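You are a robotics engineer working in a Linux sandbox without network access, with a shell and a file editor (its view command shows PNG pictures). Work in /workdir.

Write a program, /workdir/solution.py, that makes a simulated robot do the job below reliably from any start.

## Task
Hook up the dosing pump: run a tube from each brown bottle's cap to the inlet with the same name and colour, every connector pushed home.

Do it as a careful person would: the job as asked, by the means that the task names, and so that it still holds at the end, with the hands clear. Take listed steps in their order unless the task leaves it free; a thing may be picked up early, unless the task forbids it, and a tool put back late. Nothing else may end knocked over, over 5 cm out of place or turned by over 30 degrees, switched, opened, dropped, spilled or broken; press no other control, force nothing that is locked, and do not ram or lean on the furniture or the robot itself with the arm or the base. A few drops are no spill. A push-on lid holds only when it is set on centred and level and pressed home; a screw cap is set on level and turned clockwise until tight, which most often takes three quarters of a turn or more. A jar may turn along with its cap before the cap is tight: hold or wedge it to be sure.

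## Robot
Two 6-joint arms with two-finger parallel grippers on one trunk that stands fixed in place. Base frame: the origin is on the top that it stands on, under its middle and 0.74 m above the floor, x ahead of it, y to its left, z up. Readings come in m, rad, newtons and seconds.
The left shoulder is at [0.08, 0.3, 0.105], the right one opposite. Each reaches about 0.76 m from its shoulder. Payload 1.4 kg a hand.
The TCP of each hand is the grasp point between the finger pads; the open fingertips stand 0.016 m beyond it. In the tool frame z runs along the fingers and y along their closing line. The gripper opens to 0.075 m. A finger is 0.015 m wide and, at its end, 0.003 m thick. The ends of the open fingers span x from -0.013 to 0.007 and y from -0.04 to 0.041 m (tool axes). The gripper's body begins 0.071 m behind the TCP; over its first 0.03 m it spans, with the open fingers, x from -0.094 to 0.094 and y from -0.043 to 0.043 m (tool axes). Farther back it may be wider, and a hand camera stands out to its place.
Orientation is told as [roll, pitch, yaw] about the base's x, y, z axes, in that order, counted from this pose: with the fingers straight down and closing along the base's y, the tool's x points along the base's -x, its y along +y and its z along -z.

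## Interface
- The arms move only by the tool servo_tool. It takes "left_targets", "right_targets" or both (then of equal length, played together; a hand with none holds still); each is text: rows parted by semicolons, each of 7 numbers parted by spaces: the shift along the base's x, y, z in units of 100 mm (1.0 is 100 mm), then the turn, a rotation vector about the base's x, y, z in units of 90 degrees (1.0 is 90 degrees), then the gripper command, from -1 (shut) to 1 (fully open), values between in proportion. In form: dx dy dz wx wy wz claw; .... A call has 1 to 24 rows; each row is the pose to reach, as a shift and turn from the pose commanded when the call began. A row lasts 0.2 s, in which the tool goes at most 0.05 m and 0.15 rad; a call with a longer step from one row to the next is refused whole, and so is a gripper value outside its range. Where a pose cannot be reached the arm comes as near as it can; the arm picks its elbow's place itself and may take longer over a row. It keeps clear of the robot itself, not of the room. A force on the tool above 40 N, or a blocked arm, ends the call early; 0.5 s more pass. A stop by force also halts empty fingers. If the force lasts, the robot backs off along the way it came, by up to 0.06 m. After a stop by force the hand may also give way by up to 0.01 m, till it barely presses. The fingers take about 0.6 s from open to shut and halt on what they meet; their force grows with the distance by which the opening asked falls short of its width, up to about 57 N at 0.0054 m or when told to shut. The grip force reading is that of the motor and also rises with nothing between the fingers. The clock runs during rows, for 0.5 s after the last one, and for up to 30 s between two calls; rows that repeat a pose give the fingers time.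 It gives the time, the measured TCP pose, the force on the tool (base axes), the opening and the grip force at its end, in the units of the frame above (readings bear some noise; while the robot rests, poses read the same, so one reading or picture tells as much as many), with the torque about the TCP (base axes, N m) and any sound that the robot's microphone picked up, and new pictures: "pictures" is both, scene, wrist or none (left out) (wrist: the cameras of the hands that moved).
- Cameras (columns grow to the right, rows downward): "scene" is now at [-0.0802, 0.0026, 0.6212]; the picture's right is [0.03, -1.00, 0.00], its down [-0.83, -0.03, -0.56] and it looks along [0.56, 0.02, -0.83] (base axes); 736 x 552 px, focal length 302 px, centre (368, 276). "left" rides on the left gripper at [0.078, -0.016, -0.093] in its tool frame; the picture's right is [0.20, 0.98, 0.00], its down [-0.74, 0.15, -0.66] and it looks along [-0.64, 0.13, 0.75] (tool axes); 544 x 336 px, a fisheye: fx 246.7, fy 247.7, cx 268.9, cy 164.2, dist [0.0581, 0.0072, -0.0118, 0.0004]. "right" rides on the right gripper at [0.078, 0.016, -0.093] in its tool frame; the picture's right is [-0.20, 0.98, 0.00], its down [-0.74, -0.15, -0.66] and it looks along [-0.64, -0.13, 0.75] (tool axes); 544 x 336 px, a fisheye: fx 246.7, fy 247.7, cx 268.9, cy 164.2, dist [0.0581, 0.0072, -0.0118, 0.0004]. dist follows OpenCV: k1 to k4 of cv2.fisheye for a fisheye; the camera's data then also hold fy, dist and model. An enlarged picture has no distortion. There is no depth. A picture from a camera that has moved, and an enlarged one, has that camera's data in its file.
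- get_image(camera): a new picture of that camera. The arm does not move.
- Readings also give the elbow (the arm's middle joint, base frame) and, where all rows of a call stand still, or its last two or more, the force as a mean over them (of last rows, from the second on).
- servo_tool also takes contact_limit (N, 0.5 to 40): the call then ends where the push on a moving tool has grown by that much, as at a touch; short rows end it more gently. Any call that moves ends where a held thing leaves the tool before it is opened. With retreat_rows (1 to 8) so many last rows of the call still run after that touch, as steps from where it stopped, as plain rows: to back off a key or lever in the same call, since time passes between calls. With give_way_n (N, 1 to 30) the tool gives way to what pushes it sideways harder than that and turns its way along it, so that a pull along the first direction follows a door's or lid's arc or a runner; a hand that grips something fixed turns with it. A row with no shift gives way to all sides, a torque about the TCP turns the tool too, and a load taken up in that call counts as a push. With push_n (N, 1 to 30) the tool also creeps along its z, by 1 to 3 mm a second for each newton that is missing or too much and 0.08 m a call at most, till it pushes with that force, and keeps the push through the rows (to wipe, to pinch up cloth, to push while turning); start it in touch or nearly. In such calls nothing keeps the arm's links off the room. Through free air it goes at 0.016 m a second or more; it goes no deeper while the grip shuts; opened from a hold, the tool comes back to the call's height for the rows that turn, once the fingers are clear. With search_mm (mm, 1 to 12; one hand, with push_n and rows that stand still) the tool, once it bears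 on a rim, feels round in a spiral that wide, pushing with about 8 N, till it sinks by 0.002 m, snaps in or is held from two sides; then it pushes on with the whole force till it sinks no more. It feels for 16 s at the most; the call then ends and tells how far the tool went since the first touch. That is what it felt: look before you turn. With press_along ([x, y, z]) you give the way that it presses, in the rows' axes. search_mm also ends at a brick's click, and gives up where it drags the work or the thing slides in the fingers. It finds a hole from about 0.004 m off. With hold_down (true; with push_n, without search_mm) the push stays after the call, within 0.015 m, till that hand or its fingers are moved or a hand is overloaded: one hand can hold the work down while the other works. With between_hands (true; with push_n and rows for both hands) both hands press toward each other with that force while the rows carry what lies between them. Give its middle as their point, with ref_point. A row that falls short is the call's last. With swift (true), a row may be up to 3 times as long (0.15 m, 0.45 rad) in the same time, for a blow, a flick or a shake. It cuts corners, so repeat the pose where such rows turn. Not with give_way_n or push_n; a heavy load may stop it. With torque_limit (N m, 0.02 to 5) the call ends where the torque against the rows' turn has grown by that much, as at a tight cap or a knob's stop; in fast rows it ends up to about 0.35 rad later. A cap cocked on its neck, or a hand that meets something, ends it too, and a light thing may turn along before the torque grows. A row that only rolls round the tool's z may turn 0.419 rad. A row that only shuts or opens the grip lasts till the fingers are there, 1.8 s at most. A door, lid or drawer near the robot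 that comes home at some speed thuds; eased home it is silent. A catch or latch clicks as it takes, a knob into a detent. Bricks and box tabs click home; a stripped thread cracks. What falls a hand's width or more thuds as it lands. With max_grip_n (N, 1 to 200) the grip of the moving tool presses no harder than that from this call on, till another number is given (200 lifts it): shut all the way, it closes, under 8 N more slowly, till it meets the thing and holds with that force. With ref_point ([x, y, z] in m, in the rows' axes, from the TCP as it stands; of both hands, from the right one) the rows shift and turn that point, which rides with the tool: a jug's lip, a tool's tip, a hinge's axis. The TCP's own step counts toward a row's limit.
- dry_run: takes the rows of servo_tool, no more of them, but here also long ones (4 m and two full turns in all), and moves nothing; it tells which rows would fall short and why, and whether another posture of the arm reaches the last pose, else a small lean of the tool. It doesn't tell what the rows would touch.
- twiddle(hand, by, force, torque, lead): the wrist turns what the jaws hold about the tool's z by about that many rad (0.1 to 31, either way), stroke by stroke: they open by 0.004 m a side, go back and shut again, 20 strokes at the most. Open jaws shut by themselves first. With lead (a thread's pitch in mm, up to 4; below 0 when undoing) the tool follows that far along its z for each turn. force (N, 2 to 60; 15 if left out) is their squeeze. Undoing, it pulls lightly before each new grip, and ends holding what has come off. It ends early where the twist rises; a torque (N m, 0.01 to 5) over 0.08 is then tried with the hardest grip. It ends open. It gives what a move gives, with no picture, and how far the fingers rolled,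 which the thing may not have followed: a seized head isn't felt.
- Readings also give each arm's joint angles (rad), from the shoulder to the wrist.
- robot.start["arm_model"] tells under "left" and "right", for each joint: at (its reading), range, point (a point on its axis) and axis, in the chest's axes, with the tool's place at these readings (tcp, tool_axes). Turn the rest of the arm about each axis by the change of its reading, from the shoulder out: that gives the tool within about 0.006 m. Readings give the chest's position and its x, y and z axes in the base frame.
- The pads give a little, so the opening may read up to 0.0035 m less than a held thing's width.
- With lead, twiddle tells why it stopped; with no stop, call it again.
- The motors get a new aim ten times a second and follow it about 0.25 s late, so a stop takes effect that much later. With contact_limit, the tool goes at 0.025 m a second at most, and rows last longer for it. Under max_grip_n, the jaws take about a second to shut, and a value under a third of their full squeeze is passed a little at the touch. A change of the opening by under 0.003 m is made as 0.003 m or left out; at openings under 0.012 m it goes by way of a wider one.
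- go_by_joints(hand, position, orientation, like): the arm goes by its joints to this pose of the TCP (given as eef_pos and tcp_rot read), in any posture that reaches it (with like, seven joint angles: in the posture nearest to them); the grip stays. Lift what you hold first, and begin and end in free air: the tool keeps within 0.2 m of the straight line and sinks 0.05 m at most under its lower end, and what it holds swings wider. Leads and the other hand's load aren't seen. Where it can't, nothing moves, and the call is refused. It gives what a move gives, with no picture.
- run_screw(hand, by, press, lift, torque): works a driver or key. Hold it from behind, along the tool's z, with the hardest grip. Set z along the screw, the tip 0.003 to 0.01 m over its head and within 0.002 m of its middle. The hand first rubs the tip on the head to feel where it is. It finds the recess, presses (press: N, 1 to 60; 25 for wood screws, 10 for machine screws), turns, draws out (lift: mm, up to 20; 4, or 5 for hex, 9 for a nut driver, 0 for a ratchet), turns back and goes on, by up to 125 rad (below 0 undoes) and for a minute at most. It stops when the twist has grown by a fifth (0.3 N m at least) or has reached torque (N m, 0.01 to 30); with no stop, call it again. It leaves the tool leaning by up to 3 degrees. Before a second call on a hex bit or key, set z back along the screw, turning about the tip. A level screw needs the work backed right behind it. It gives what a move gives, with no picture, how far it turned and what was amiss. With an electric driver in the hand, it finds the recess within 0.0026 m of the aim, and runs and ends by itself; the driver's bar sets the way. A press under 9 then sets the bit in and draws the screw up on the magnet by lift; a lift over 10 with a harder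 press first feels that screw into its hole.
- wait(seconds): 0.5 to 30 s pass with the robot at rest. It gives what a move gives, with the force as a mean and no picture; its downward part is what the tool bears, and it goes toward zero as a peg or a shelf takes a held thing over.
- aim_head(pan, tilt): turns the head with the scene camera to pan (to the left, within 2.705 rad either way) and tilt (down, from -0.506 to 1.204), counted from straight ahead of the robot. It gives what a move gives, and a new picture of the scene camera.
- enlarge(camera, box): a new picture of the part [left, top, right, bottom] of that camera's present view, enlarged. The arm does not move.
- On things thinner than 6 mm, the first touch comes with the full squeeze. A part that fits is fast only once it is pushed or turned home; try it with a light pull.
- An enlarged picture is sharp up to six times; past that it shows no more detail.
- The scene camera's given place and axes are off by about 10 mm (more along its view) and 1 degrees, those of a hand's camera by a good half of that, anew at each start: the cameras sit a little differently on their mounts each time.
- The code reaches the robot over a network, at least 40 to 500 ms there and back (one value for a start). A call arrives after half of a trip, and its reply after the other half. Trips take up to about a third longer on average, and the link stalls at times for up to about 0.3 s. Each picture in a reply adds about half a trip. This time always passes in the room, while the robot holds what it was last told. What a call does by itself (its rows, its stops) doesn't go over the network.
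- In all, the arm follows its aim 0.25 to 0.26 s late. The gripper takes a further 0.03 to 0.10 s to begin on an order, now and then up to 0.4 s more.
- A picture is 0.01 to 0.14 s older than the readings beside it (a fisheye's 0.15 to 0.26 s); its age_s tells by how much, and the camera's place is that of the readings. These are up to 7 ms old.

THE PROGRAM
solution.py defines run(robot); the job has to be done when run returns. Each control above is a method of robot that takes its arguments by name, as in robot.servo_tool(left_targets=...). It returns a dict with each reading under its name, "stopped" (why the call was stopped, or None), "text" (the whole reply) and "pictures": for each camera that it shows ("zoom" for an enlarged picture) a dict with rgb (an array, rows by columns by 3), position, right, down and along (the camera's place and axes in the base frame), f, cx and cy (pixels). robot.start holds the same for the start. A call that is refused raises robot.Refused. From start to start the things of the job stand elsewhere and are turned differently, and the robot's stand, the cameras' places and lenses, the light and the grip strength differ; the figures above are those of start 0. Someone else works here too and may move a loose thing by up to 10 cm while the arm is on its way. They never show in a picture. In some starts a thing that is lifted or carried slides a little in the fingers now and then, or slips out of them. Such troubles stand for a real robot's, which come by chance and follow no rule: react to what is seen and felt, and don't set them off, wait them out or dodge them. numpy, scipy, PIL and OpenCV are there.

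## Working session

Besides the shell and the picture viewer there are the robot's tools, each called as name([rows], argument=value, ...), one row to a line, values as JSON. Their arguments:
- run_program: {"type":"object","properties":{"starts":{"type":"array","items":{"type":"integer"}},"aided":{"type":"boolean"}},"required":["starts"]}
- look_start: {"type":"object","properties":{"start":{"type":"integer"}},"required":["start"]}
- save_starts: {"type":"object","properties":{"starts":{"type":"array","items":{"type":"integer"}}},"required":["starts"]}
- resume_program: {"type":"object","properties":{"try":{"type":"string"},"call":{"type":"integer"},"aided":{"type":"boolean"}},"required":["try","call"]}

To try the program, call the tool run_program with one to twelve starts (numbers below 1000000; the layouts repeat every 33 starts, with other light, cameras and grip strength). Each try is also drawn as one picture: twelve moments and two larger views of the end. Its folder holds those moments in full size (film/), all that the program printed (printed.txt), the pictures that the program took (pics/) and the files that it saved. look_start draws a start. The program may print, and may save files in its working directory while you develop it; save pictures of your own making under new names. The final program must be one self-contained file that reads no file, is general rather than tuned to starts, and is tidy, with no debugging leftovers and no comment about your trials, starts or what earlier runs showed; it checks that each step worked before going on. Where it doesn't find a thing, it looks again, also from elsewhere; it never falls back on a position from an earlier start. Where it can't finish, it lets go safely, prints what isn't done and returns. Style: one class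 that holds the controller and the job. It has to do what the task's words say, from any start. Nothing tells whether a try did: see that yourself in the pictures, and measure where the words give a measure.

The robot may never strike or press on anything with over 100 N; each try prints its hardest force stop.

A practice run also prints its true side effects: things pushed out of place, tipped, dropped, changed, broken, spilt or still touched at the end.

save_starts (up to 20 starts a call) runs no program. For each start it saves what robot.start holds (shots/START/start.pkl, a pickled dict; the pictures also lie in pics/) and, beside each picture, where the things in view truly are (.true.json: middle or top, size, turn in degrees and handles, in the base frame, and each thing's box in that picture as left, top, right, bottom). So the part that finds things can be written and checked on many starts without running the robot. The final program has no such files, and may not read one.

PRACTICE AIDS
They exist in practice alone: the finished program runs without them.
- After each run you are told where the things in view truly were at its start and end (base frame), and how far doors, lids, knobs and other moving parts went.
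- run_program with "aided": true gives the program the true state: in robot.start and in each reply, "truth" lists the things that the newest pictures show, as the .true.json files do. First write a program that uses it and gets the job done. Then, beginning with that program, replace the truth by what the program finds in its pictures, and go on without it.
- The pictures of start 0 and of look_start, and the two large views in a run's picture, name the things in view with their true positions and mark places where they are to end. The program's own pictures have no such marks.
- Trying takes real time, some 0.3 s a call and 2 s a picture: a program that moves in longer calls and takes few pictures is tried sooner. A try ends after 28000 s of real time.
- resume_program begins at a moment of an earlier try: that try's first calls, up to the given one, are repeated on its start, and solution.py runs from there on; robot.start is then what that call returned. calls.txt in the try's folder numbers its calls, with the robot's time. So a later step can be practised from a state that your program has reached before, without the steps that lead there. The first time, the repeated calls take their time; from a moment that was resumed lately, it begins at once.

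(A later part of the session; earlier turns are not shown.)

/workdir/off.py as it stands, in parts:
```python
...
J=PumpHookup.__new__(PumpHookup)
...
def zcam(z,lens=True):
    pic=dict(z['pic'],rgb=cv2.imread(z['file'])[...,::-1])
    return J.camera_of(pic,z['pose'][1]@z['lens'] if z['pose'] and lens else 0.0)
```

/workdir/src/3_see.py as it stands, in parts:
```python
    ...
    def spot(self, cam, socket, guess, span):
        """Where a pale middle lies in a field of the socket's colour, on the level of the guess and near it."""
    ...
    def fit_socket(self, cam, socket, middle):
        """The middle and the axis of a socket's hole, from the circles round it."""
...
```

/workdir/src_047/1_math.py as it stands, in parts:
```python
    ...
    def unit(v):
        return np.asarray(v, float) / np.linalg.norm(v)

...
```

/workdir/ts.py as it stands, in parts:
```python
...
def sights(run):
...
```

```bash
cd /workdir && cat src/5_survey.py src/6_pick.py
```

```text
    # ---------------------------------------------------------------- surveying

    @staticmethod
    def hue_gap(a, b):
        return abs((a["hue"] - b["hue"] + np.pi) % (2 * np.pi) - np.pi)

    def find_sockets(self):
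        """Finds the four caps and the four inlets, and pairs them by their colours."""
        for pan, tilt in ((0.0, 1.0), (0.1, 1.1), (-0.1, 0.9), (0.0, 1.2)):
            self.head = self.camera_of(self.call("aim_head", pan=pan, tilt=tilt)["pictures"]["scene"])
            seen = []
            for cam in map(self.head_view, (0.24, -0.2)):
                seen += [dict(s, place=self.on_level(cam, s["pixel"], SOCKET_HEIGHT[s["kind"]]), plugged=False)
                         for s in self.sockets_in(cam, 0.09)]
            found = {"cap": [], "inlet": []}
            for socket in sorted(seen, key=lambda s: -s["score"]):
                same = found[socket["kind"]]
                if len(same) < 4 and all(np.linalg.norm(socket["place"] - s["place"]) > 0.02 for s in same):
                    same.append(socket)
            caps, inlets = (sorted(found[kind], key=lambda s: -s["place"][1]) for kind in ("cap", "inlet"))
            if len(caps) + len(inlets) < 8 or np.ptp([s["place"][0] for s in caps + inlets]) > 0.06:
                continue
            gaps = np.array([[self.hue_gap(cap, inlet) for inlet in inlets] for cap in caps])
            match = linear_sum_assignment(gaps)
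            if gaps[match].max() < 0.35:
                self.sockets = caps + inlets
                self.pairs = [(caps[i], inlets[k]) for i, k in zip(*match)]
                return
        raise RuntimeError("the caps and the inlets were not all found")

    def map_bench(self):
        """Sets up what the hands keep clear of, as (middle, direction, half sizes, rounding, top)."""
        caps, inlets = (np.array([s["place"] * FLAT for s in self.sockets if s["kind"] == kind])
                        for kind in ("cap", "inlet"))
        self.row, self.middle = caps[:, 0].mean(), inlets[:, 1].mean()
        across = self.unit(inlets[0] - inlets[-1])
        front = np.cross(across, UP)
        self.obstacles = [(inlets.mean(0) + 0.007 * front, across, (0.108, 0.05), 0.0, 0.079),
                          (inlets.mean(0) + 0.04 * front, across, (0.098, 0.035), 0.0, 0.062)]
        for rack, outer, side in ((caps[:2], caps[0], 1), (caps[2:], caps[3], -1)):
            self.obstacles.append((rack.mean(0), LEFT, (0.087, RACK_HALF_DEPTH), 0.0, 0.03))
            self.obstacles.append((outer + side * 0.447 * LEFT, LEFT, (0.3, 0.5), 0.0, 0.1))
        for cap in caps:
            self.obstacles += [(cap, LEFT, (0.0, 0.0), 0.032, 0.075), (cap, LEFT, (0.0, 0.0), 0.02, 0.104)]

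    def survey(self, ys=(0.24, -0.2)):
        """Notes where connectors lie about these y; returns those that lie where none lay before."""
        seen, kept = [], self.lying
        for cam in map(self.head_view, ys):
            plugs = self.project(cam, np.array([s["place"] + 0.005 * UP for s in self.sockets]))
            for connector in self.lying_connectors(cam, BARREL_RADIUS, 0.0005):
                pixel = self.project(cam, connector["middle"])
                if (connector["fit"] > 0.4 and np.linalg.norm(plugs - pixel, axis=1).min() > 0.035 * cam["f"]
                        and self.nearest(seen, connector["middle"])[1] > 0.008):
                    seen.append(connector)
        moved = [c for c in seen if self.nearest(kept, c["middle"])[1] > 0.008 and c["fit"] > 0.5]
        self.lying = seen + [c for c in kept if min(abs(c["middle"][1] - y) for y in ys) > 0.24
                             and self.nearest(seen, c["middle"])[1] > 0.008]
        return moved

    @staticmethod
    def nearest(connectors, place):
        """The connector nearest to a place in plan, and how far off it is."""
        gaps = [np.linalg.norm((c["middle"] - place)[:2]) for c in connectors]
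        return (connectors[int(np.argmin(gaps))], min(gaps)) if gaps else (None, np.inf)

    def calibrate_lens(self, hand):
        for ahead, aside in ((0.16, 0.15), (0.18, 0.12), (0.14, 0.2), (0.17, 0.08), (0.19, 0.18)):
            place = np.array([self.row + ahead, self.middle + aside * SIDE[hand], 0.07])
            self.go({hand: [self.upright(hand, place + z * UP, SIDE[hand] * LEFT) for z in (0.05, 0.0)]}, rest=1)
            cam = self.hand_view(hand, self.where(hand, FINGER_CORNER), 0.056)
            shift = self.lens_shift(cam, *self.pose(hand), self.now[hand + "_width"])
            if shift is not None:
                self.lens[hand] = shift
                return
        raise RuntimeError(f"the {hand} hand's camera does not show its fingertips")

    def sight(self, hand, socket, guess, span):
        """The hole of a socket and its axis, as this hand sees them near the guess."""
        cam = self.hand_view(hand, guess, span)
        fellows = [s for s in self.sockets if s["kind"] == socket["kind"]]
        for seen in sorted(self.sockets_in(cam, guess[2]), key=lambda s: -s["score"]):
            place = self.on_level(cam, seen["pixel"], guess[2])
            if (seen["kind"] == socket["kind"] and min(fellows, key=lambda s: self.hue_gap(s, seen)) is socket
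                    and np.linalg.norm(place - guess) < span):
                hole = self.fit_hole(cam, seen["pixel"], guess[2])
                if hole and abs(hole[0][2] - guess[2]) < 0.4 * span and hole[1][2] > 0.98:
                    return hole
        return None

    def find_lane(self, hand):
        """Locates this hand's rack by its own camera and the bench before it by touch."""
        caps = [s for s in self.sockets if s["kind"] == "cap" and (s["place"][1] - self.middle) * SIDE[hand] > 0]
        gap = np.mean([s["place"] for s in caps], 0)
        self.opening[hand] = 0.0
        for offset in ((0.04, 0.0, 0.055), (0.03, 0.015, 0.07), (0.06, -0.015, 0.05)):
            self.go({hand: [self.upright(hand, gap + [0.12, 0.0, 0.05], -AHEAD),
                            self.upright(hand, gap + offset, -AHEAD)]}, rest=1)
            holes = [self.sight(hand, s, s["place"], 0.055) for s in caps]
            if all(holes):
                break
        else:
            raise RuntimeError(f"the {hand} hand does not see its bottles")
        self.bias[hand] = np.mean([hole[0] for hole in holes], 0) - gap
        lane = gap * FLAT + [RACK_HALF_DEPTH, 0.016 * SIDE[hand], 0.0]
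        spots = [lane + [x, y, 0.0] for x in np.arange(0.09, 0.14, 0.011) for y in (0.0, -0.02, 0.02)]
        spots.sort(key=lambda spot: -min(self.nearest(self.lying, spot)[1], 0.04))
        spots = spots[0], next(s for s in spots if abs(s[0] - spots[0][0]) > 0.01)
        self.go({hand: [self.upright(hand, spots[0] + self.bias[hand] + 0.14 * UP, -AHEAD)]})
        heights = []
        for spot in spots:
            self.go({hand: [self.upright(hand, spot + self.bias[hand] + 0.04 * UP, -AHEAD)]})
            if self.shift(hand, -0.045 * UP, pace=0.25, contact_limit=3):
                heights.append(self.where(hand, FINGER_APEX)[2])
            self.shift(hand, 0.025 * UP)
        if not heights:
            raise RuntimeError(f"the {hand} hand does not feel the bench")
        self.bias[hand][2] = min(heights)
        self.lane[hand] = lane + self.bias[hand]

    # ---------------------------------------------------------------- taking a tube

    def connector_axes(self, connector):
        axis = self.unit(connector["axis"] * FLAT)
        return np.c_[axis, np.cross(UP, axis), UP]

    def grasp_pose(self, connector, grasp):
        """Where the fingertips meet the bench for a grasp, and the tool's axes."""
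        axes = self.connector_axes(connector)
        return connector["middle"] + axes @ grasp["apex"], axes @ grasp["axes"]

    def best_grasp(self, hand, connector, proper=True):
        """The grasp with the most room. Only a proper one leaves the connector fit to be swung round."""
        styles = [(PICK_ANGLE, 1, 0.0, True)]
        if not proper:
            styles += [(np.pi / 2, way, roll, False) for way in (1, -1) for roll in (0.0, 0.12, -0.12)]
        others = [c for c in self.lying if np.linalg.norm((c["middle"] - connector["middle"])[:2]) > 0.008]
        bodies = np.reshape([c["middle"] + s * c["axis"] for c in others for s in (-0.008, 0.0, 0.008)], (-1, 3))
        options = []
        for angle, way, roll, fit in styles:
            for yaw in (0.0, 0.2, -0.2, 0.4, -0.4):
                grasp = {"axes": self.turn(yaw * UP) @ self.turn(roll * AHEAD) @ self.grip_axes(way * AHEAD, UP, angle),
                         "apex": -BARREL_RADIUS * UP - (0.003 * (AHEAD + self.heading(yaw)) if fit else 0.0),
                         "way": way, "proper": fit, "opening": 0.02 + 0.015 * abs(yaw)}
                place, R = self.grasp_pose(connector, grasp)
                p = place - R @ FINGER_APEX
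                if self.joint_room(self.joints_for(hand, p + self.bias[hand] + 0.01 * UP, R)) < 0.02:
                    continue
                room = self.clearance(hand, p, R, grasp["opening"])
                tips = [place + R @ [x, side * (grasp["opening"] / 2 + 0.0015), 0]
                        for x in (-0.005, 0.008) for side in (-1, 1)]
                crowd = min(np.linalg.norm((bodies - tip)[:, :2], axis=1).min(initial=0.012) for tip in tips)
                if room > (0.003 if fit else -0.001):
                    options.append(dict(grasp, score=min(room, 0.012) + crowd - 0.006 * abs(yaw) - 0.05 * abs(roll)
                                        - (0.0 if fit else 0.02)))
        return max(options, key=lambda option: option["score"], default=None)

    def recognise(self, hand, connector, seen):
        """Which of the connectors that a hand sees is this one of the head's, going by all of them."""
        def misfit(candidate):
            offset = (candidate["middle"] - connector["middle"]) * FLAT
            turned = np.linalg.norm(np.cross(candidate["axis"], connector["axis"]))
            rest = sum(min(self.nearest(self.lying, c["middle"] - offset)[1] / 0.005, 2.0) ** 2 for c in seen)
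            return (np.linalg.norm(offset - self.bias[hand] * FLAT) / 0.012) ** 2 + (turned / 0.2) ** 2 + rest

        near = [c for c in seen if self.nearest([c], connector["middle"] + self.bias[hand])[1] < 0.03]
        return min(near, key=misfit, default=None)

    def pick(self, hand, connector, proper=True):
        """Takes a connector from the bench."""
        grasp = self.best_grasp(hand, connector, proper)
        place, R = self.grasp_pose(connector, grasp)
        self.opening[hand] = 0.035
        self.go({hand: [self.reach(hand, place + self.bias[hand] + z * UP, R, FINGER_APEX) for z in (0.14, 0.07)]},
                rest=1)
        level = BARREL_RADIUS + self.bias[hand][2]
        cam = self.hand_view(hand, connector["middle"] + self.bias[hand], 0.06)
        seen = self.recognise(hand, connector, [c for c in self.lying_connectors(cam, level, 0.005) if c["fit"] > 0.5])
        grasp = seen and self.best_grasp(hand, dict(connector, axis=seen["axis"]), proper)
        if not grasp:
            self.say("the connector is not where it was seen")
            return False
        self.opening[hand] = grasp["opening"]
        for height in (0.03, 0.016):
            place, R = self.grasp_pose(seen, grasp)
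            self.settle(hand, place + height * UP, R, FINGER_APEX, 0.002)
            cam = self.hand_view(hand, seen["middle"], 0.03)
            closer, gap = self.nearest([c for c in self.lying_connectors(cam, seen["middle"][2], 0.004)
                                        if c["fit"] > 0.6 and c["axis"] @ seen["axis"] > 0.8], seen["middle"])
            if gap < 0.012:
                seen = closer
        place, R = self.grasp_pose(seen, grasp)
        self.settle(hand, place + 0.012 * UP, R, FINGER_APEX)
        self.go({hand: [self.reach(hand, place - 0.015 * UP, R, FINGER_APEX)]}, pace=0.2, contact_limit=3)
        self.opening[hand] = 0.015
        self.shift(hand, -0.002 * UP, rest=1)
        self.grip(hand, 0.0, max_grip_n=200)
        self.lying = [c for c in self.lying if c is not connector]
        if not 0.008 < self.now[hand + "_width"] < 0.0128:
            self.say(f"the {hand} hand did not get hold of one barrel")
            self.let_go(hand)
            return False
        self.held[hand] = {"way": grasp["way"], "proper": grasp["proper"], "swung": False, "misses": 0}
        self.shift(hand, 0.04 * UP, pace=0.5)
        return self.holds(hand)

    def let_go(self, hand):
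        self.held[hand] = None
        self.grip(hand, 0.028)
        self.shift(hand, 0.04 * UP, pace=0.5)
        self.rise([hand])

    def carrying(self, hand, y, height):
        """Joints for holding a connector over the open bench with its tube toward the middle."""
        place = np.array([self.row + 0.16, y, height]) + self.bias[hand]
        return self.reach(hand, place, self.grip_axes(self.held[hand]["way"] * SIDE[hand] * LEFT, UP, 1.3))

    def put_down(self, hand):
        """Lays a held connector on a free spot of this hand's side, its spigot outward."""
        if not self.holds(hand):
            return
        y = self.middle + 0.2 * SIDE[hand]
        self.make_room(hand, y)
        spots = [np.array([self.row + x, y + aside, 0.0]) for x in (0.15, 0.17, 0.13, 0.19) for aside in (0, -0.03, 0.03)]
        spot = max(spots, key=lambda s: min(self.nearest(self.lying, s)[1], 0.05)) + self.bias[hand]
        R = self.grip_axes(self.held[hand]["way"] * SIDE[hand] * LEFT, UP, 1.3)
        self.go({hand: [self.reach(hand, spot + z * UP, R) for z in (0.12, 0.05)]}, pace=0.6)
        self.shift(hand, -0.05 * UP, pace=0.25, contact_limit=3)
        self.let_go(hand)

    def lay_out(self, hand):
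        """Hoists a tube by one end till it hangs free, and lays its other end out for the other hand."""
        side, path = SIDE[hand], []
        beyond = [c["middle"][0] for c in self.lying if (c["middle"][1] - self.middle) * side < 0]
        x = max(self.row + np.arange(0.14, 0.2, 0.01), key=lambda x: np.abs(np.subtract(beyond, x)).min(initial=0.03))
        for aside, height, pitch in ((0.2, 0.2, 1.2), (0.15, 0.32, 0.8), (0.08, 0.42, 0.35), (0.02, 0.52, 0.0),
                                     (-0.1, 0.52, 0.0), (-0.08, 0.44, 0.2), (0.04, 0.36, 0.6), (0.18, 0.28, 0.9)):
            place = np.array([x, self.middle + side * aside, height]) + self.bias[hand]
            out = self.unit((place - self.arm_base(hand)) * FLAT)
            fingers, outward = np.cos(pitch) * out - np.sin(pitch) * UP, side * np.cross(UP, out)
            path.append(self.reach(hand, place + 0.05 * outward,
                                   self.grip_axes(fingers, self.held[hand]["way"] * outward, 0.0)))
        if not self.go({hand: path[:5]}, pace=0.7):
            self.call("wait", seconds=2.0)
            self.go({hand: path[5:] + [self.carrying(hand, self.middle + side * 0.32, 0.17)]}, pace=0.5)

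    def find_other_end(self, hand, afresh):
        """The connector that follows when this hand draws on its tube, where the other hand can take it."""
        other, side = OTHER[hand], SIDE[hand]
        self.park([other])
        outward = np.clip((self.where(hand)[1] - self.bias[hand][1] - self.middle) * side + 0.01, 0.15, 0.34)
        self.go({hand: [self.carrying(hand, self.middle + side * outward, 0.15)]}, pace=0.6)
        for attempt in range(6):
            if not self.holds(hand):
                break
            moved = self.survey([self.middle - side * 0.2])
            if len(moved) == 1 and self.best_grasp(other, moved[0]) and (attempt or not afresh):
                return moved[0]
            if attempt % 2 == 0:
                self.lay_out(hand)
            else:
                self.shift(hand, 0.03 * side * LEFT + 0.02 * UP, pace=0.5)
        return None

    def share_a_tube(self):
        """Whether the hands hold the two ends of one tube: it comes taut when they part."""
        self.rise(HANDS)
        self.go({hand: [self.carrying(hand, self.middle + SIDE[hand] * (TUBE_SPAN / 2 - 0.04), 0.15)]
                 for hand in HANDS}, pace=0.6)
        taut = self.shift("left", 0.12 * LEFT, pace=0.25, contact_limit=3)
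        span = np.linalg.norm(self.where("left") - self.where("right"))
        self.shift("left", -0.07 * LEFT)
        return bool(taut) and span > TUBE_SPAN - 0.06

    def inspect(self, hand):
        """Measures how the connector sits in the fingers."""
        cam = self.hand_view(hand, self.where(hand, np.array([0.003, 0.0, 0.016])), 0.026)
        seen = self.held_connector(self.in_tool_frame(cam, *self.pose(hand)))
        if not seen or seen["fit"] < 0.55:
            return False
        self.held[hand].update(seen, tip=seen["middle"] + SPIGOT_TIP * seen["axis"],
                               angle=np.arctan2(seen["axis"][0], seen["axis"][2]))
        return True
```

```bash
cd /workdir && cat src/7_plug.py src/8_job.py && cat dev.py mk.py
```

```text
    # ---------------------------------------------------------------- swinging a connector round

    def wanted_angle(self, hand, socket):
        """Close to its base an arm has room only for a spigot that points nearly along the fingers."""
        distance = np.linalg.norm((socket["place"] - self.arm_base(hand))[:2])
        return np.radians(np.interp(distance, (0.115, 0.16, 0.22), (9, 16, 20)))

    def swing(self, hand, lean):
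        """Draws the spigot against the rack in a loose grip, so that the connector turns in the fingers."""
        other, wall = OTHER[hand], self.lane[hand] + 0.018 * UP
        self.rise(HANDS)
        goals = {hand: [self.reach(hand, wall + [0.07, 0.0, 0.1], FINGERS_DOWN, FINGER_CORNER)]}
        if self.held[other]:
            goals[other] = [self.standby(other, wall[1])]
        self.go(goals, pace=0.7)
        self.go({hand: [self.reach(hand, wall + [0.04, 0.0, 0.04], FINGERS_DOWN, FINGER_CORNER)]})
        self.settle(hand, wall + 0.035 * AHEAD, FINGERS_DOWN, FINGER_CORNER)
        if not self.holds(hand):
            return
        self.go({hand: [self.reach(hand, wall - 0.01 * AHEAD, FINGERS_DOWN, FINGER_CORNER)]},
                pace=0.25, contact_limit=3)
        met = self.where(hand, FINGER_CORNER)[0]
        self.grip(hand, 0.0, max_grip_n=1)
        aim, height = self.joints(hand), wall[2]
        steps = [(3, 0.0), (5, 0.0)] + [(5, a) for a in np.linspace(0, lean, 1 + int(np.ceil(lean / 0.16)))[1:]]
        for count, (force, angle) in enumerate(steps + [(2, lean)]):
            corner = self.where(hand, FINGER_CORNER)
            height += 0.7 * (wall[2] + min(count, 2) * 0.001 - corner[2])
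            R = self.turn(angle * LEFT) @ FINGERS_DOWN
            q = self.joints_for(hand, np.array([max(corner[0], met - 0.02), wall[1], height]) - R @ FINGER_CORNER, R)
            q = q + self.yielding(hand, q, FINGER_CORNER + 0.003 * UP, -force * AHEAD)
            regrip = {"max_grip_n": 200} if count == len(steps) else {}
            stopped = self.play({hand: [aim, q]}, pace=0.5, rest=3, **regrip)
            aim = self.joints(hand) if stopped else q
            if not self.holds(hand):
                break
        self.play({hand: [aim, self.reach(hand, wall + [0.05, 0.0, 0.03], FINGERS_DOWN, FINGER_CORNER)]},
                  pace=0.7, max_grip_n=200)
        self.go({hand: [self.reach(hand, wall + [0.08, 0.0, 0.08], FINGERS_DOWN, FINGER_CORNER)]}, rest=1)

    # ---------------------------------------------------------------- plugging in

    def plug_axes(self, hand, azimuth, normal):
        """Tool axes that point the held spigot into a hole, with the camera toward this azimuth."""
        axis = self.held[hand]["axis"]
        across = self.unit(np.cross(axis, AHEAD))
        beside = self.unit(np.cross(-normal, self.heading(azimuth)))
        return np.c_[-normal, beside, np.cross(-normal, beside)] @ np.array([axis, across, np.cross(axis, across)])

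    def plug_azimuth(self, hand, socket):
        """The way to face that leaves the joints, the bench and the robot itself the most room for the push."""
        tip, options = self.held[hand]["tip"], []
        for azimuth in np.radians(np.arange(120, 241, 10)):
            R = self.plug_axes(hand, azimuth, UP)
            p = socket["place"] - 0.009 * UP - R @ tip
            q = self.joints_for(hand, p + self.bias[hand] + 0.012 * UP, R)
            if self.joint_room(q) > -0.1:
                loaded = q + self.yielding(hand, q, tip, -26 * UP)
                room = self.clearance(hand, p + 0.012 * UP, R, 0.03)
                score = (min(self.joint_room(q), 0.2) + 10 * min(room, 0.012)
                         - 2 * np.linalg.norm(self.chain(hand, loaded)[0] - p) - 0.03 * abs(azimuth - np.pi))
                options.append((score, azimuth, q, loaded))
        options.sort(key=lambda option: -option[0])
        for _, azimuth, q, loaded in options:
            track = [self.chain(hand, x)[:2] for x in (*np.linspace(self.joints(hand), q, 5), loaded)]
            text = self.call("dry_run", **{hand + "_targets": self.rows(hand, track)})["text"]
            if not re.search(r"short: row [\d, ]*5", text):
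                return azimuth
        return options[0][1] if options else None

    def press(self, hand, aim, R, force):
        """One step toward pressing the spigot down with this force, the tool kept at R; returns the new command."""
        J = self.jacobian(hand, self.joints(hand), self.held[hand]["tip"])
        twist = np.r_[0, 0, 0, 0.7 * self.turn_of(R @ self.pose(hand)[1].T)]
        step = (1.1 * J[:3].T @ (self.force(hand) - force * UP) / JOINT_STIFFNESS
                + np.linalg.solve(J.T @ J + 1e-4 * np.eye(6), J.T @ twist))
        stopped = self.play({hand: [aim, aim + step]}, pace=0.35, rest=2)
        return self.joints(hand) if stopped else aim + step

    def locate(self, hand, socket, hole, span):
        """Sights the hole; returns it as the readings will tell it once the spigot is there, and its seen axis."""
        seen = self.sight(hand, socket, hole, span)
        if seen is None:
            return None
        tip = self.where(hand, self.held[hand]["tip"])
        return tip + self.turn(np.cross(seen[1], UP)) @ (seen[0] - tip), seen[1]

    def align(self, hand, socket, azimuth):
        """Finds the hole from ever nearer; a touch just beyond it tells how far the spigot reaches."""
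        held, hole, normal = self.held[hand], socket["place"] + self.bias[hand], UP
        beyond = -0.008 * self.heading(azimuth)
        for offset, span in ((0.045 * UP, 0.055), (0.018 * UP, 0.028), (0.008 * UP + beyond, 0.025)):
            R = self.plug_axes(hand, azimuth, normal)
            self.settle(hand, hole + offset, R, held["tip"], offset[2] / 8)
            if not self.holds(hand):
                return None
            if span > 0.04 and self.inspect(hand) and held["angle"] > self.wanted_angle(hand, socket) + 0.14:
                held["swung"] = False
                return None
            seen = self.locate(hand, socket, hole, span)
            if not seen:
                return None
            hole, normal = seen[0], self.unit(normal + seen[1] * 3)
        seen = self.bear_down(hand, hole - 0.01 * UP + beyond, R, held["tip"]) and self.sight(hand, socket, hole, 0.025)
        if not seen:
            return None
        lens = self.mount[hand]["place"] + self.lens[hand]
        eye, tip = self.where(hand, lens), self.where(hand, held["tip"])
        held["tip"] = lens + (held["tip"] - lens) * ((seen[0] - eye) @ normal) / ((tip - eye) @ normal)
        return seen[0], self.plug_axes(hand, azimuth, normal)

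    def push_home(self, hand, R):
        """Pushes with growing force till the connector snaps in or proves to stand on the rim, and eases off."""
        tip, q = self.held[hand]["tip"], self.joints(hand)
        aim, rim = q + self.yielding(hand, q, tip, -self.force(hand)), self.where(hand, tip)[2]
        self.sounds = ""
        for force in (6, 11, 15, 18, 21, 24, 27, 30, 33):
            aim = self.press(hand, aim, R, force)
            if "snap" in self.sounds or not self.holds(hand) or (force >= 18 and rim - self.where(hand, tip)[2] < 0.004):
                break
        while self.holds(hand) and force > 1:
            force = max(min(force, self.force(hand)[2]) - 8, 1)
            aim = self.press(hand, aim, R, force)
        return "snap" in self.sounds

    def insert(self, hand, socket, hole, R):
        """Sets the spigot on the hole and pushes it home; where it meets the rim, it tries again."""
        tip, rim = self.held[hand]["tip"], self.where(hand, self.held[hand]["tip"])[2]
        for nudge in (0.0, 0.0, 0.001, -0.001):
            self.shift(hand, (rim + 0.01 - self.where(hand, tip)[2]) * UP)
            self.settle(hand, hole * FLAT + (rim + 0.006) * UP, R, tip)
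            seen = self.holds(hand) and self.locate(hand, socket, hole, 0.025)
            if not seen:
                return False
            hole = seen[0]
            spot = hole * FLAT + nudge * self.unit(R[:, 0] * FLAT)
            self.settle(hand, spot + (rim + 0.003) * UP, R, tip, 0.0004)
            for depth in (0.002, 0.0025, 0.003):
                self.go({hand: [self.reach(hand, spot + (rim - depth) * UP, R, tip)]}, pace=0.5, rest=1)
                if np.linalg.norm((self.where(hand, tip) - spot)[:2]) < 0.0008 or self.force(hand)[2] > 4:
                    break
            if self.push_home(hand, R):
                return True
        return False

    def plug(self, hand, socket):
        """Plugs the held connector into a socket and draws the hand back."""
        other, place, tip = OTHER[hand], socket["place"] + self.bias[hand], self.held[hand]["tip"]
        self.rise(HANDS)
        goals = {hand: [self.upright(hand, place + [0.11, 0.0, 0.1], -AHEAD)]}
        if self.held[other]:
            goals[other] = [self.standby(other, socket["place"][1])]
        else:
            self.park([other])
        self.go(goals, pace=0.7)
        azimuth = self.plug_azimuth(hand, socket)
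        if azimuth is None:
            self.held[hand]["proper"] = False
            return
        R = self.plug_axes(hand, azimuth, UP)
        above = [self.reach(hand, place + offset, R, tip) for offset in ([0.09, 0.0, 0.08], [0.02, 0.0, 0.07])]
        self.go({hand: above}, pace=0.7)
        aligned = self.align(hand, socket, azimuth)
        if aligned and self.insert(hand, socket, *aligned):
            socket["plugged"] = True
            self.obstacles.append((socket["place"], LEFT, (0.0, 0.0), BARREL_RADIUS, socket["place"][2] + 0.03))
            self.held[hand] = None
            self.grip(hand, 0.03)
        self.shift(hand, 0.025 * UP, pace=0.4)
        self.go({hand: above[::-1]}, pace=0.7)

    # ---------------------------------------------------------------- the job

    def misses_near(self, connector):
        return sum(np.linalg.norm(c["middle"] - connector["middle"]) < 0.02 for c in self.misses)

    def take_first_end(self):
        """Takes an end of a free tube, one near the bottles if there is room for the hand."""
        self.park(HANDS)
        self.survey()
        for proper in (True, False):
            options = [(grasp["score"] - 0.05 * c["middle"][0] - 0.02 * self.misses_near(c), hand, c)
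                       for c in self.lying for hand in HANDS if (c["middle"][1] - self.middle) * SIDE[hand] > -0.05
                       for grasp in [self.best_grasp(hand, c, proper)] if grasp]
            if options:
                _, hand, connector = max(options, key=lambda option: option[0])
                if not self.pick(hand, connector, proper):
                    self.misses.append(connector)
                return
        raise RuntimeError("no free tube is within reach")

    def take_second_end(self, hand):
        """Takes the other end of the tube that the other hand holds; after two misses it starts afresh."""
        other, holder = OTHER[hand], self.held[OTHER[hand]]
        connector = self.find_other_end(other, afresh=holder["misses"] > 0)
        if connector and self.pick(hand, connector):
            if self.share_a_tube():
                self.spare = list(self.lying)
                return
            self.say("the hands do not hold the same tube")
            self.put_down(hand)
        holder["misses"] += 1 if connector else 2
        if holder["misses"] > 2:
            self.put_down(other)

    def take_loose_end(self, hand):
        """Takes up again the end that has left this hand while the other end is plugged in."""
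        self.park(HANDS)
        self.survey()
        loose = [c for c in self.lying if self.nearest(self.spare, c["middle"])[1] > 0.01]
        connector = self.nearest(loose, self.last_held[hand])[0]
        if not (connector and self.best_grasp(hand, connector, False)):
            raise RuntimeError("a tube's loose end is out of reach")
        self.pick(hand, connector, False)

    def ready_connector(self, hand, socket):
        """Swings the held connector to the angle that its socket needs, or lays it down for a better grip."""
        held, wanted = self.held[hand], self.wanted_angle(hand, socket)
        lean = (np.radians(30) - wanted) / 0.84
        for attempt in range(3):
            self.swing(hand, min(lean, 0.6))
            if not (self.holds(hand) and self.inspect(hand)):
                break
            if held["angle"] < wanted + np.radians(5):
                held["swung"] = True
                return
            lean += min(held["angle"] - wanted, 0.15)
        self.put_down(hand)

    def step(self, ends):
        """Does the next thing that this pair of sockets needs, going by what the hands hold."""
        open_ends = [hand for hand, socket in ends.items() if not socket["plugged"]]
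        empty = [hand for hand in open_ends if not self.holds(hand)]
        awry = [hand for hand in open_ends if self.held[hand] and not self.held[hand]["proper"]]
        unready = [hand for hand in open_ends if self.held[hand] and not self.held[hand]["swung"]]
        if len(empty) == 2:
            self.take_first_end()
        elif awry:
            self.put_down(awry[0])
        elif empty and len(open_ends) == 2:
            self.take_second_end(empty[0])
        elif empty:
            self.take_loose_end(empty[0])
        elif unready:
            self.ready_connector(unready[0], ends[unready[0]])
        else:
            self.plug(open_ends[0], ends[open_ends[0]])

    def hook_up(self, cap, inlet):
        """Runs a tube from a cap to its inlet; the inlet comes first."""
        cap_hand = "left" if cap["place"][1] > inlet["place"][1] else "right"
        for _ in range(24):
            if cap["plugged"] and inlet["plugged"]:
                return
            self.step({OTHER[cap_hand]: inlet, cap_hand: cap})
        raise RuntimeError("a tube could not be hooked up")

    def prepare(self):
        self.park(HANDS)
        self.find_sockets()
        self.map_bench()
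        self.survey()
        for hand in HANDS:
            self.calibrate_lens(hand)
            self.find_lane(hand)
            self.park([hand])
        self.pairs.sort(key=lambda pair: (abs(pair[0]["place"][1] - self.middle) > 0.205, pair[0]["place"][1]))

    def finish(self):
        for hand in HANDS:
            self.put_down(hand)
        self.park(HANDS)
        missing = sum(not (cap["plugged"] and inlet["plugged"]) for cap, inlet in self.pairs) if self.pairs else 4
        self.say(f"not done: {missing} of the four tubes are not hooked up" if missing else "all tubes are hooked up")

    def run(self):
        try:
            self.prepare()
            for cap, inlet in self.pairs:
                self.hook_up(cap, inlet)
        except (RuntimeError, self.robot.Refused) as trouble:
            self.say(f"giving up: {trouble}")
        self.finish()


def run(robot):
    PumpHookup(robot).run()


# ================= development wrapper =================
import pickle, traceback, base64, time
np.set_printoptions(precision=4,suppress=True,linewidth=200)
ZOOMS=[]
STATE=None
STOP_AFTER=None
def r1(x,n=1): return float(round(x,n))
def mm(v): return '('+' '.join('%.1f'%(x*1e3) for x in v)+')'
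class Dev(PumpHookup):
    n=0; truth=None; steps=0; depth=0
    def log(s,*a): print('%4d %5.0f'%(s.n,s.now['time']),*a,file=s.out,flush=True)
    def say(s,m): s.log('SAY',m); print(m)
    def call(s,control,**k):
        r=super().call(control,**k)
        s.n+=1
        if control=='enlarge':
            h=k['camera']; ZOOMS.append(dict(n=s.n,h=h,pose=None if h=='scene' else s.pose(h),lens=s.lens.get(h),width=s.now.get(h+'_width'),caller=[f.name for f in traceback.extract_stack() if f.name in ('sight','inspect','pick','survey','calibrate_lens','find_sockets')][-1:],pic={a:b for a,b in r['pictures']['zoom'].items() if a!='rgb'},truth=r.get('truth')))
            pickle.dump(ZOOMS,open('zooms.pkl','wb'))
        if r.get('truth'): s.truth=r['truth']
        if r.get('stopped') and 'as much as was asked' not in r['stopped']: s.log('STOP',r['stopped'][:140])
        for l in r['text'].splitlines():
            if l.startswith('heard') or 'short' in l or 'first touch' in l: s.log('   TXT',l.replace('hand out of reach, approached as far as the arm can','').replace('(1 is at the shoulder)','')[:150])
        if control=='servo_tool':
            f=[np.linalg.norm(s.force(h)) for h in HANDS]; w=[x.name for x in traceback.extract_stack()]
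            if max(f)>6 and not {'press','swing'}&set(w): s.log('   FORCE',s.force('left'),s.force('right'),[x for x in w if x not in('call','play','go','run','step','hook_up','<module>','shift') and x[0]!='_' and 'run_' not in x][-3:])
        return r
    def tc(s,place):
        C=[t for t in s.truth or [] if t['name']=='tube connector']
        if not C: return ''
        t=min(C,key=lambda t:np.linalg.norm(np.array(t['centre'])-place)); return 'true %s yaw %s tilt %s'%(mm(t['centre']),t['yaw'],t['tilt'])
    def survey(s,*a):
        m=super().survey(*a); s.log('survey',' '.join('%s%s%d/%.1f'%('*' if any(c is x for x in m) else '',mm(c['middle'][:2]),np.degrees(np.arctan2(c['axis'][1],c['axis'][0])),c['fit']) for c in s.lying)); return m
    def sight(s,hand,socket,guess,span):
        r=super().sight(hand,socket,guess,span); s.log('  sight',hand,socket['kind'],'guess',mm(guess),r and (mm(r[0]-guess),np.degrees(r[1][:2]).round(1).tolist())); return r
    def inspect(s,hand):
        r=super().inspect(hand); h=s.held[hand]; s.log('  inspect',hand,r,r and (mm(h['middle']),r1(np.degrees(h['angle'])),r1(np.degrees(h['axis'][1])),r1(h['fit'],2)),'w',s.now[hand+'_width']); return r
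    def held_connector(s,cam):
        r=super().held_connector(cam)
        if not r or r['fit']<0.5: s.log('  poor held fit',r)
        return r
    def pick(s,hand,c,proper=True):
        g=s.best_grasp(hand,c,proper); s.log('pick',hand,mm(c['middle']),proper,'score %.4f open %.3f roll %.2f'%(g['score'],g['opening'],g['axes'][2,1]))
        r=super().pick(hand,c,proper); s.log('  ->',r,'w',s.now[hand+'_width']); return r
    def grasp_pose(s,c,g):
        s.gp=super().grasp_pose(c,g); return s.gp
    def grip(s,hand,opening,**k):
        if k.get('max_grip_n')==200: s.log('  closing; apex off',mm(s.where(hand,FINGER_APEX)-s.gp[0]),'z %.1f'%((s.where(hand,FINGER_APEX)[2]-s.bias[hand][2])*1e3),'F',s.force(hand))
        super().grip(hand,opening,**k)
        if k.get('max_grip_n')==200 and not 0.008<s.now[hand+'_width']<0.0128:
            s.log('  bad width',s.now[hand+'_width'],s.now[hand+'_finger_force']); s.hand_view(hand,s.where(hand,FINGER_APEX),0.03)
    def play(s,paths,**k):
        r=super().play(paths,**k)
        if getattr(s,'swinging',None) and (k.get('rest')==3 or 'contact_limit' in k):
            h=s.swinging; s.log('    corner',mm(s.where(h,FINGER_CORNER)-s.lane[h]),'F',s.force(h),'w',s.now[h+'_width'])
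        return r
    def swing(s,hand,lean):
        s.log('swing',hand,round(lean,2)); s.swinging=hand; super().swing(hand,lean); s.swinging=None
    def press(s,hand,aim,R,force):
        r=super().press(hand,aim,R,force)
        if s.held[hand]: s.log('    press %.0f'%force,'tip',mm(s.where(hand,s.held[hand]['tip'])-s.hole),'F',s.force(hand),'rot',np.degrees(s.turn_of(s.pose(hand)[1]@R.T)).round(1))
        return r
    def bear_down(s,hand,place,R,point):
        a=s.where(hand,point); r=super().bear_down(hand,place,R,point); s.log('    bear_down',r,'from',mm(a-place),'to',mm(s.where(hand,point)-place),'F',s.force(hand)); return r
    def align(s,hand,socket,az):
        r=super().align(hand,socket,az); h=s.held[hand]
        if r: s.hole=r[0]; s.log('  aligned; tip moved',mm(h['tip']-h['middle']-SPIGOT_TIP*h['axis']),'tip-hole',mm(s.where(hand,h['tip'])-r[0]),'q',s.joints(hand).round(2),s.tc(r[0]))
        return r
    def locate(s,hand,socket,hole,span):
        r=super().locate(hand,socket,hole,span)
        if r: s.spot=r[0]
        if r and span<0.026: s.log('    tip-hole',mm(s.where(hand,s.held[hand]['tip'])-r[0]),s.tc(hole))
        return r
    def push_home(s,hand,R):
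        s.hole=s.where(hand,s.held[hand]['tip']); s.log('    on hole',mm(s.hole-s.spot),'F',s.force(hand)); return super().push_home(hand,R)
    def insert(s,*a):
        r=super().insert(*a); s.log('  insert',r); return r
    def plug_azimuth(s,hand,socket):
        r=super().plug_azimuth(hand,socket); s.log('plug',hand,socket['kind'],mm(socket['place']),'az',r and round(np.degrees(r))); return r
    def lay_out(s,hand): s.log('lay_out',hand); super().lay_out(hand)
    def put_down(s,hand):
        if s.held[hand]: s.log('put_down',hand)
        super().put_down(hand)
    def share_a_tube(s):
        s.sharing=True; r=super().share_a_tube(); s.sharing=False; s.log('share',r); return r
    def shift(s,hand,step,**k):
        r=super().shift(hand,step,**k)
        if getattr(s,'sharing',0) and 'contact_limit' in k: s.log('  span %.3f'%np.linalg.norm(s.where('left')-s.where('right')),s.force('left'),s.force('right'))
        return r
    def find_lane(s,hand):
        super().find_lane(hand); s.log('lane',hand,mm(s.lane[hand]),'bias',mm(s.bias[hand]),'lens',mm(s.lens[hand]))
    def prepare(s):
        if STATE: return
        super().prepare(); s.log('pairs',[(mm(c['place']),mm(i['place']),round(np.degrees(c['hue']))) for c,i in s.pairs])
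    def step(s,ends):
        d={k:v for k,v in s.__dict__.items() if k not in('robot','now','out','truth')}
        small=lambda c:dict(c,rgb=np.broadcast_to(np.zeros(1,np.uint8),c['rgb'].shape).shape)
        d['mount']={h:small(c) for h,c in s.mount.items()}; d['head']=small(s.head)
        pickle.dump(d,open('state_%d.pkl'%s.n,'wb')); s.log('--- step',s.steps)
        if s.now['time']>1700: raise KeyboardInterrupt
        if STOP_AFTER is not None and s.steps>=STOP_AFTER: raise KeyboardInterrupt
        s.steps+=1
        super().step(ends)
def run(robot):
    if STATE:
        s=Dev.__new__(Dev); s.__dict__.update(pickle.loads(base64.b64decode(STATE))); s.robot=robot; s.now=robot.start
        for c in list(s.mount.values())+[s.head]: c['rgb']=np.zeros(c['rgb'],np.uint8)
    else: s=Dev(robot)
    s.out=open('log.txt','w')
    try: s.run()
    except KeyboardInterrupt: print('stopped early')
    except Exception: s.log(traceback.format_exc()); print('CRASH')
# usage: mk.py [final] [state=path] [stop=n] [extra=file]
import sys,glob,base64
a=dict((x.split('=')+[1])[:2] for x in sys.argv[1:])
s=''.join(open(f).read() for f in sorted(glob.glob('/workdir/src/[0-8]*.py')))
if 'final' not in a:
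    d=open('/workdir/dev.py').read()
    if 'state' in a: d=d.replace('STATE=None','STATE=%r'%base64.b64encode(open(a['state'],'rb').read()).decode())
    if 'stop' in a: d=d.replace('STOP_AFTER=None','STOP_AFTER='+a['stop'])
    s+=d
    if 'extra' in a: s+=open(a['extra']).read()
open('/workdir/solution.py','w').write(s); compile(s,'solution.py','exec'); print('built',len(s.split('\n')))
```

View /workdir/start0/pics/000_scene.png

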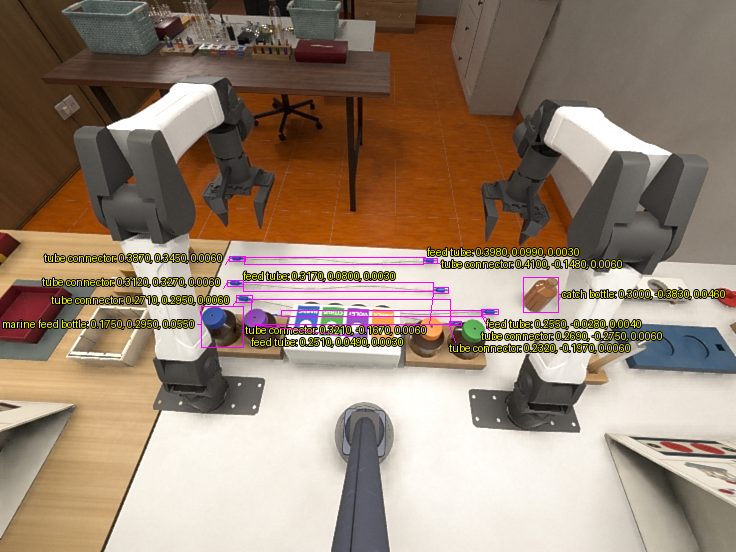

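```bash
cd /workdir && ls; ls runs | tail -12; ls runs/047_start1 | head -20; cat ts.py; cat off.py | head -60; cat sm.py; cat lg.sh
```

```text
base.py
dev.py
e1.py
e10.py
e11.py
e12.py
e13.py
e14.py
e15.py
e16.py
e2.py
e3.py
e4.py
e5.py
e6.py
e7.py
e8.py
e9.py
fake.py
feas.py
feas2.py
feas3.py
feas4.py
feas5.py
feas6.py
grid.py
kin.py
last.sh
lg.sh
meas.py
mk.py
mont.py
off.py
ortho.py
p1.py
p2.py
p3.py
p4.py
p5.py
pics
pm.py
runs
shots
sm.py
solution.py
src
src_047
start0
t1.py
t2.py
t3.py
t4.py
t5.py
ts.py
tt.py
tt2.py
tv.py
tw.py
v
x1.py
x2.py
x3.py
xw.py
zs.py
zv.py
042_start0
043_start0
044_start0
045_start0
046_start0
047_start0
047_start1
047_start12
047_start4
047_start5
047_start7
048_start0
calls.txt
film
film.png
log.txt
pics
printed.txt
solution.py
state_100.pkl
state_113.pkl
state_130.pkl
state_191.pkl
state_231.pkl
state_250.pkl
state_286.pkl
state_322.pkl
state_338.pkl
state_36.pkl
state_374.pkl
state_413.pkl
state_430.pkl
# ts.py runs: offline check of the socket finder on stored sights
from off import *
import sys,re
def sights(run):
    d=glob.glob('/workdir/runs/'+run+'*')[0]
    st=pickle.load(open(sorted(glob.glob(d+'/state_*.pkl'),key=lambda f:int(f.split('_')[-1][:-4]))[0],'rb'))
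    Z={z['n']:z for z in zooms(run)}
    for l in open(d+'/log.txt'):
        m=re.match(r'\s*(\d+)\s+\d+\s+sight (\w+) (\w+) guess \(([^)]*)\) (.*)',l)
        if not m: continue
        g=np.array(m[4].split(),float)/1e3
        old=re.search(r"\('\(([^)]*)\)', \[([^]]*)\]",m[5]); old=old and (g+np.array(old[1].split(),float)/1e3,np.array(old[2].split(','),float))
        S=[s for s in st['sockets'] if s['kind']==m[3]]
        b=st['bias'][m[2]]*(int(m[1])>45)+(np.array([0,-0.007,0]) if m[3]=='inlet' and m[2]=='left' else 0)
        yield Z[int(m[1])],st['sockets'],min(S,key=lambda s:np.linalg.norm((s['place']+b-g)[:2])),g,old
if __name__=='__main__':
  for run in sys.argv[1:]:
    last=None
    for z,socks,s,g,old in sights(run):
        if last is not None and np.allclose(last,g,atol=2e-4): continue
        last=g
        J.sockets=socks; cam=zcam(z); t=time.time()
        span=0.055 if cam['f']<1150 else 0.028
        p=J.spot(cam,s,g,span); r=None if p is None else J.fit_socket(cam,s,p)
        print(run,z['n'],s['kind'],'d%.0f'%(np.linalg.norm(g-cam['place'])*1e3),'spot',p is not None,'new',r and ((r[0]*1e3).round(1).tolist(),np.degrees(r[1][:2]).round(1).tolist()),'new-old',r and old and (((r[0]-old[0])*1e3).round(1).tolist(),(np.degrees(r[1][:2])-old[1]).round(1).tolist()),round(time.time()-t,2))
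import pickle,glob,cv2,numpy as np,time
np.set_printoptions(precision=4,suppress=True,linewidth=170)
G={}
exec(''.join(open(f).read() for f in sorted(glob.glob('/workdir/src/[0-8]*.py'))),G); globals().update(G)
J=PumpHookup.__new__(PumpHookup)
def load(f):
    L=pickle.load(open(f,'rb'))
    for e in L:
        e['pic']['rgb']=cv2.imdecode(e['pic']['png'],1); e['cam']=J.camera_of(e['pic'])
        e['C']=[(np.array(t['centre']),t['yaw'],t['tilt']) for t in (e['truth'] or []) if t['name']=='tube connector']
    return L
def draw(im,cam,c,a,col=(0,0,255)):
    u=J.unit(np.cross(a,c-cam['place'])); ring=J.circle(24)[:,:2]@np.array([u,np.cross(a,u)])
    for part in CONNECTOR:
        P=J.project(cam,np.concatenate([c+s*a+r*ring for s,r in part])); P=P[ConvexHull(P).vertices]
        cv2.polylines(im,[(P*16).round().astype(np.int32)],True,col,1,cv2.LINE_AA,4)
def bgr(cam): return cam['rgb'][...,::-1].astype(np.uint8).copy()
def sheet(ims,cols,h,out='v/a.png'):
    ims=[cv2.resize(i,None,fx=h/i.shape[0],fy=h/i.shape[0],interpolation=cv2.INTER_AREA)[:h] for i in ims]
    rows=[np.hstack(ims[i:i+cols]) for i in range(0,len(ims),cols)]; w=max(r.shape[1] for r in rows)
    cv2.imwrite(out,np.vstack([np.pad(r,((0,0),(0,w-r.shape[1]),(0,0))) for r in rows]))
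def zooms(run):
    d=glob.glob('/workdir/runs/'+run+'*')[0]; Z=pickle.load(open(d+'/zooms.pkl','rb'))
    F=sorted(glob.glob(d+'/pics/*_zoom.png'),key=lambda f:int(f.split('/')[-1].split('_')[0]))[-len(Z):]
    for z,f in zip(Z,F): z['file']=f
    return Z
def zcam(z,lens=True):
    pic=dict(z['pic'],rgb=cv2.imread(z['file'])[...,::-1])
    return J.camera_of(pic,z['pose'][1]@z['lens'] if z['pose'] and lens else 0.0)
# sm.py run: short summary of each start of a batch
import sys,glob,re
for d in sorted(glob.glob('/workdir/runs/'+sys.argv[1]+'*')):
    try: L=open(d+'/log.txt').read().splitlines()
    except Exception: print(d,'no log'); continue
    out=[]; 
    for l in L:
        m=re.match(r'\s*(\d+)\s+(\d+) (.*)',l)
        if not m: out.append(l[:150]); continue
        n,t,x=m.groups(); x=x.strip(); w=x.split()
        if x.startswith('pick'): out.append('P%s%s'%(w[1][0],'' if 'True' in x else '~'))
        elif x.startswith('-> False'): out.append('MISS@'+n)
        elif x.startswith('lay_out'): out.append('lay')
        elif x.startswith('share False'): out.append('NOSHARE@'+n)
        elif x.startswith('swing'): out.append('S'+w[1][0])
        elif x.startswith('inspect'): out.append(re.search(r"', (-?[\d.]+)",x).group(1).split('.')[0]+'°' if 'True' in x else 'INSPECT?@'+n)
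        elif x.startswith('plug'): out.append('[%s %s az%s'%(w[1][0],w[2],w[-1]))
        elif x.startswith('on hole'): out.append('push')
        elif x.startswith('insert'): out.append('OK]'+n if 'True' in x else 'FAIL]@'+n)
        elif x.startswith('sight') and x.endswith('None'): out.append('BLIND@'+n)
        elif x.startswith('SAY'): out.append('"%s"@%s'%(x[4:],n))
        elif x.startswith('put_down'): out.append('PUT%s@%s'%(w[1][0],n))
        elif x.startswith('STOP'): out.append('STOP(%s)@%s'%(x.split(': ')[1][:18],n))
        elif x.startswith('FORCE') or (x.startswith('TXT') and 'snap' not in x and 'would fall' not in x):
            k='F' if x[0]=='F' else ('heard:'+w[2] if 'heard' in x else 'short')
            if out and out[-1].startswith(k+'@'): out[-1]=out[-1].split('x')[0]+'x%d'%(int((out[-1].split('x')+['1'])[1])+1)
            else: out.append(k+'@'+n)
    print(d.split('/')[-1],'t=%s'%t,' '.join(out)[:int(sys.argv[2]) if len(sys.argv)>2 else 1500]); print()
#!/bin/bash
# lg.sh run-prefix [from-line]
cd /workdir; cut -c1-${W:-230} runs/$1*/log.txt | tail -n +${2:-1}
```

```bash
cd /workdir && sed -i "s#glob.glob('/workdir/runs/'+run+'\*')\[0\]#sorted(glob.glob('/workdir/runs/'+run+'*'),key=len)[0]#" off.py ts.py && cat > ts2.py <<'E'
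from ts import *
rows=[]
for run in sys.argv[1:]:
    last=None; bad=[]; R=[]
    for z,socks,s,g,old in sights(run):
        if last is not None and np.allclose(last,g,atol=2e-4): continue
        last=g
        J.sockets=socks; cam=zcam(z)
        span=0.055 if cam['f']<1150 else 0.028
        p=J.spot(cam,s,g,span); r=None if p is None else J.fit_socket(cam,s,p)
        d=np.linalg.norm(g-cam['place'])
        if r is None: bad.append((z['n'],s['kind'],p is not None,old is not None))
        elif old:
            v=J.unit(r[0]-cam['place']); e=r[0]-old[0]
            R.append((s['kind']=='cap',d,e@v*1e3,np.linalg.norm(e-(e@v)*v)*1e3,*(np.degrees(r[1][:2])-old[1])))
        else: bad.append((z['n'],'new only'))
    R=np.array(R); print(run,'bad',bad)
    for k in (0,1):
        for near in (0,1):
            m=(R[:,0]==k)&((R[:,1]<0.17)==near)
            if m.any(): print('  ',['inlet','cap'][k],['far','near'][near],m.sum(),'mean',R[m,2:].mean(0).round(2),'sd',R[m,2:].std(0).round(2))
E
(python3 ts2.py 047_start0 047_start1 047_start4 > /tmp/a.txt 2>&1 &) ; python3 ts2.py 047_start5 047_start7 047_start12; sleep 20; cat /tmp/a.txt
```

```text
047_start5 bad [(441, 'new only')]
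   inlet far 5 mean [ 3.43  0.08  1.93 -0.24] sd [0.62 0.03 0.73 0.57]
   inlet near 24 mean [-1.15  0.07 -1.36  0.17] sd [0.8  0.04 0.39 0.28]
   cap far 3 mean [ 0.63  0.04  1.37 -0.37] sd [0.99 0.02 0.24 1.48]
   cap near 16 mean [ 1.65  0.08  0.83 -0.35] sd [1.04 0.04 0.57 1.95]
047_start7 bad [(777, 'new only'), (795, 'new only'), (812, 'new only'), (828, 'new only')]
   inlet far 1 mean [ 8.85  0.07  0.92 -0.23] sd [0. 0. 0. 0.]
   inlet near 21 mean [0.94 0.08 0.23 0.3 ] sd [2.23 0.03 1.27 0.61]
   cap far 2 mean [ 3.93  0.04  1.39 -0.66] sd [1.11 0.02 0.78 0.17]
   cap near 14 mean [ 2.31  0.05  1.04 -0.23] sd [0.84 0.03 0.67 2.68]
047_start12 bad [(148, 'new only'), (166, 'inlet', True, False), (177, 'new only'), (188, 'new only'), (202, 'new only'), (216, 'new only'), (230, 'new only'), (244, 'new only'), (255, 'new only'), (266, 'new only'), (277, 'new only'), (291, 'new only'), (305, 'new only'), (319, 'new only'), (334, 'new only'), (350, 'new only'), (368, 'new only'), (387, 'new only'), (404, 'new only')]
   inlet far 19 mean [14.16  0.1  -0.05  0.53] sd [0.48 0.03 0.29 0.19]
   inlet near 13 mean [-1.14  0.06  4.19  2.06] sd [0.35 0.03 0.43 0.43]
   cap near 4 mean [ 0.33  0.09 -0.25 -0.29] sd [1.46 0.03 1.15 4.08]
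047_start0 bad [(688, 'inlet', True, False)]
   inlet far 3 mean [ 5.95  0.04  2.23 -0.38] sd [2.56 0.02 1.23 0.24]
   inlet near 12 mean [-0.34  0.06 -1.03  0.01] sd [0.64 0.03 0.12 0.4 ]
   cap far 4 mean [ 3.92  0.06  1.62 -0.08] sd [1.76 0.03 0.59 0.88]
   cap near 15 mean [ 2.78  0.07  0.96 -0.38] sd [1.47 0.04 0.52 2.44]
047_start1 bad []
   inlet far 4 mean [ 5.32  0.08  1.82 -0.03] sd [1.86 0.01 0.74 0.12]
   inlet near 19 mean [-0.6   0.07 -0.97 -0.13] sd [0.71 0.03 0.44 0.31]
   cap far 4 mean [ 2.16  0.06  1.2  -0.89] sd [1.35 0.02 0.59 0.62]
   cap near 20 mean [ 1.85  0.05  0.67 -1.12] sd [1.23 0.03 0.45 2.58]
047_start4 bad [(12, 'new only'), (29, 'new only')]
   inlet far 3 mean [ 3.55  0.06  1.15 -0.29] sd [1.36 0.01 0.5  0.39]
   inlet near 11 mean [-0.77  0.05 -1.06  0.11] sd [0.71 0.03 0.36 0.3 ]
   cap far 7 mean [ 0.72  0.06 -0.5   0.03] sd [1.18 0.04 2.19 5.84]
   cap near 14 mean [ 1.04  0.05  0.68 -0.19] sd [0.85 0.03 1.22 2.84]
```

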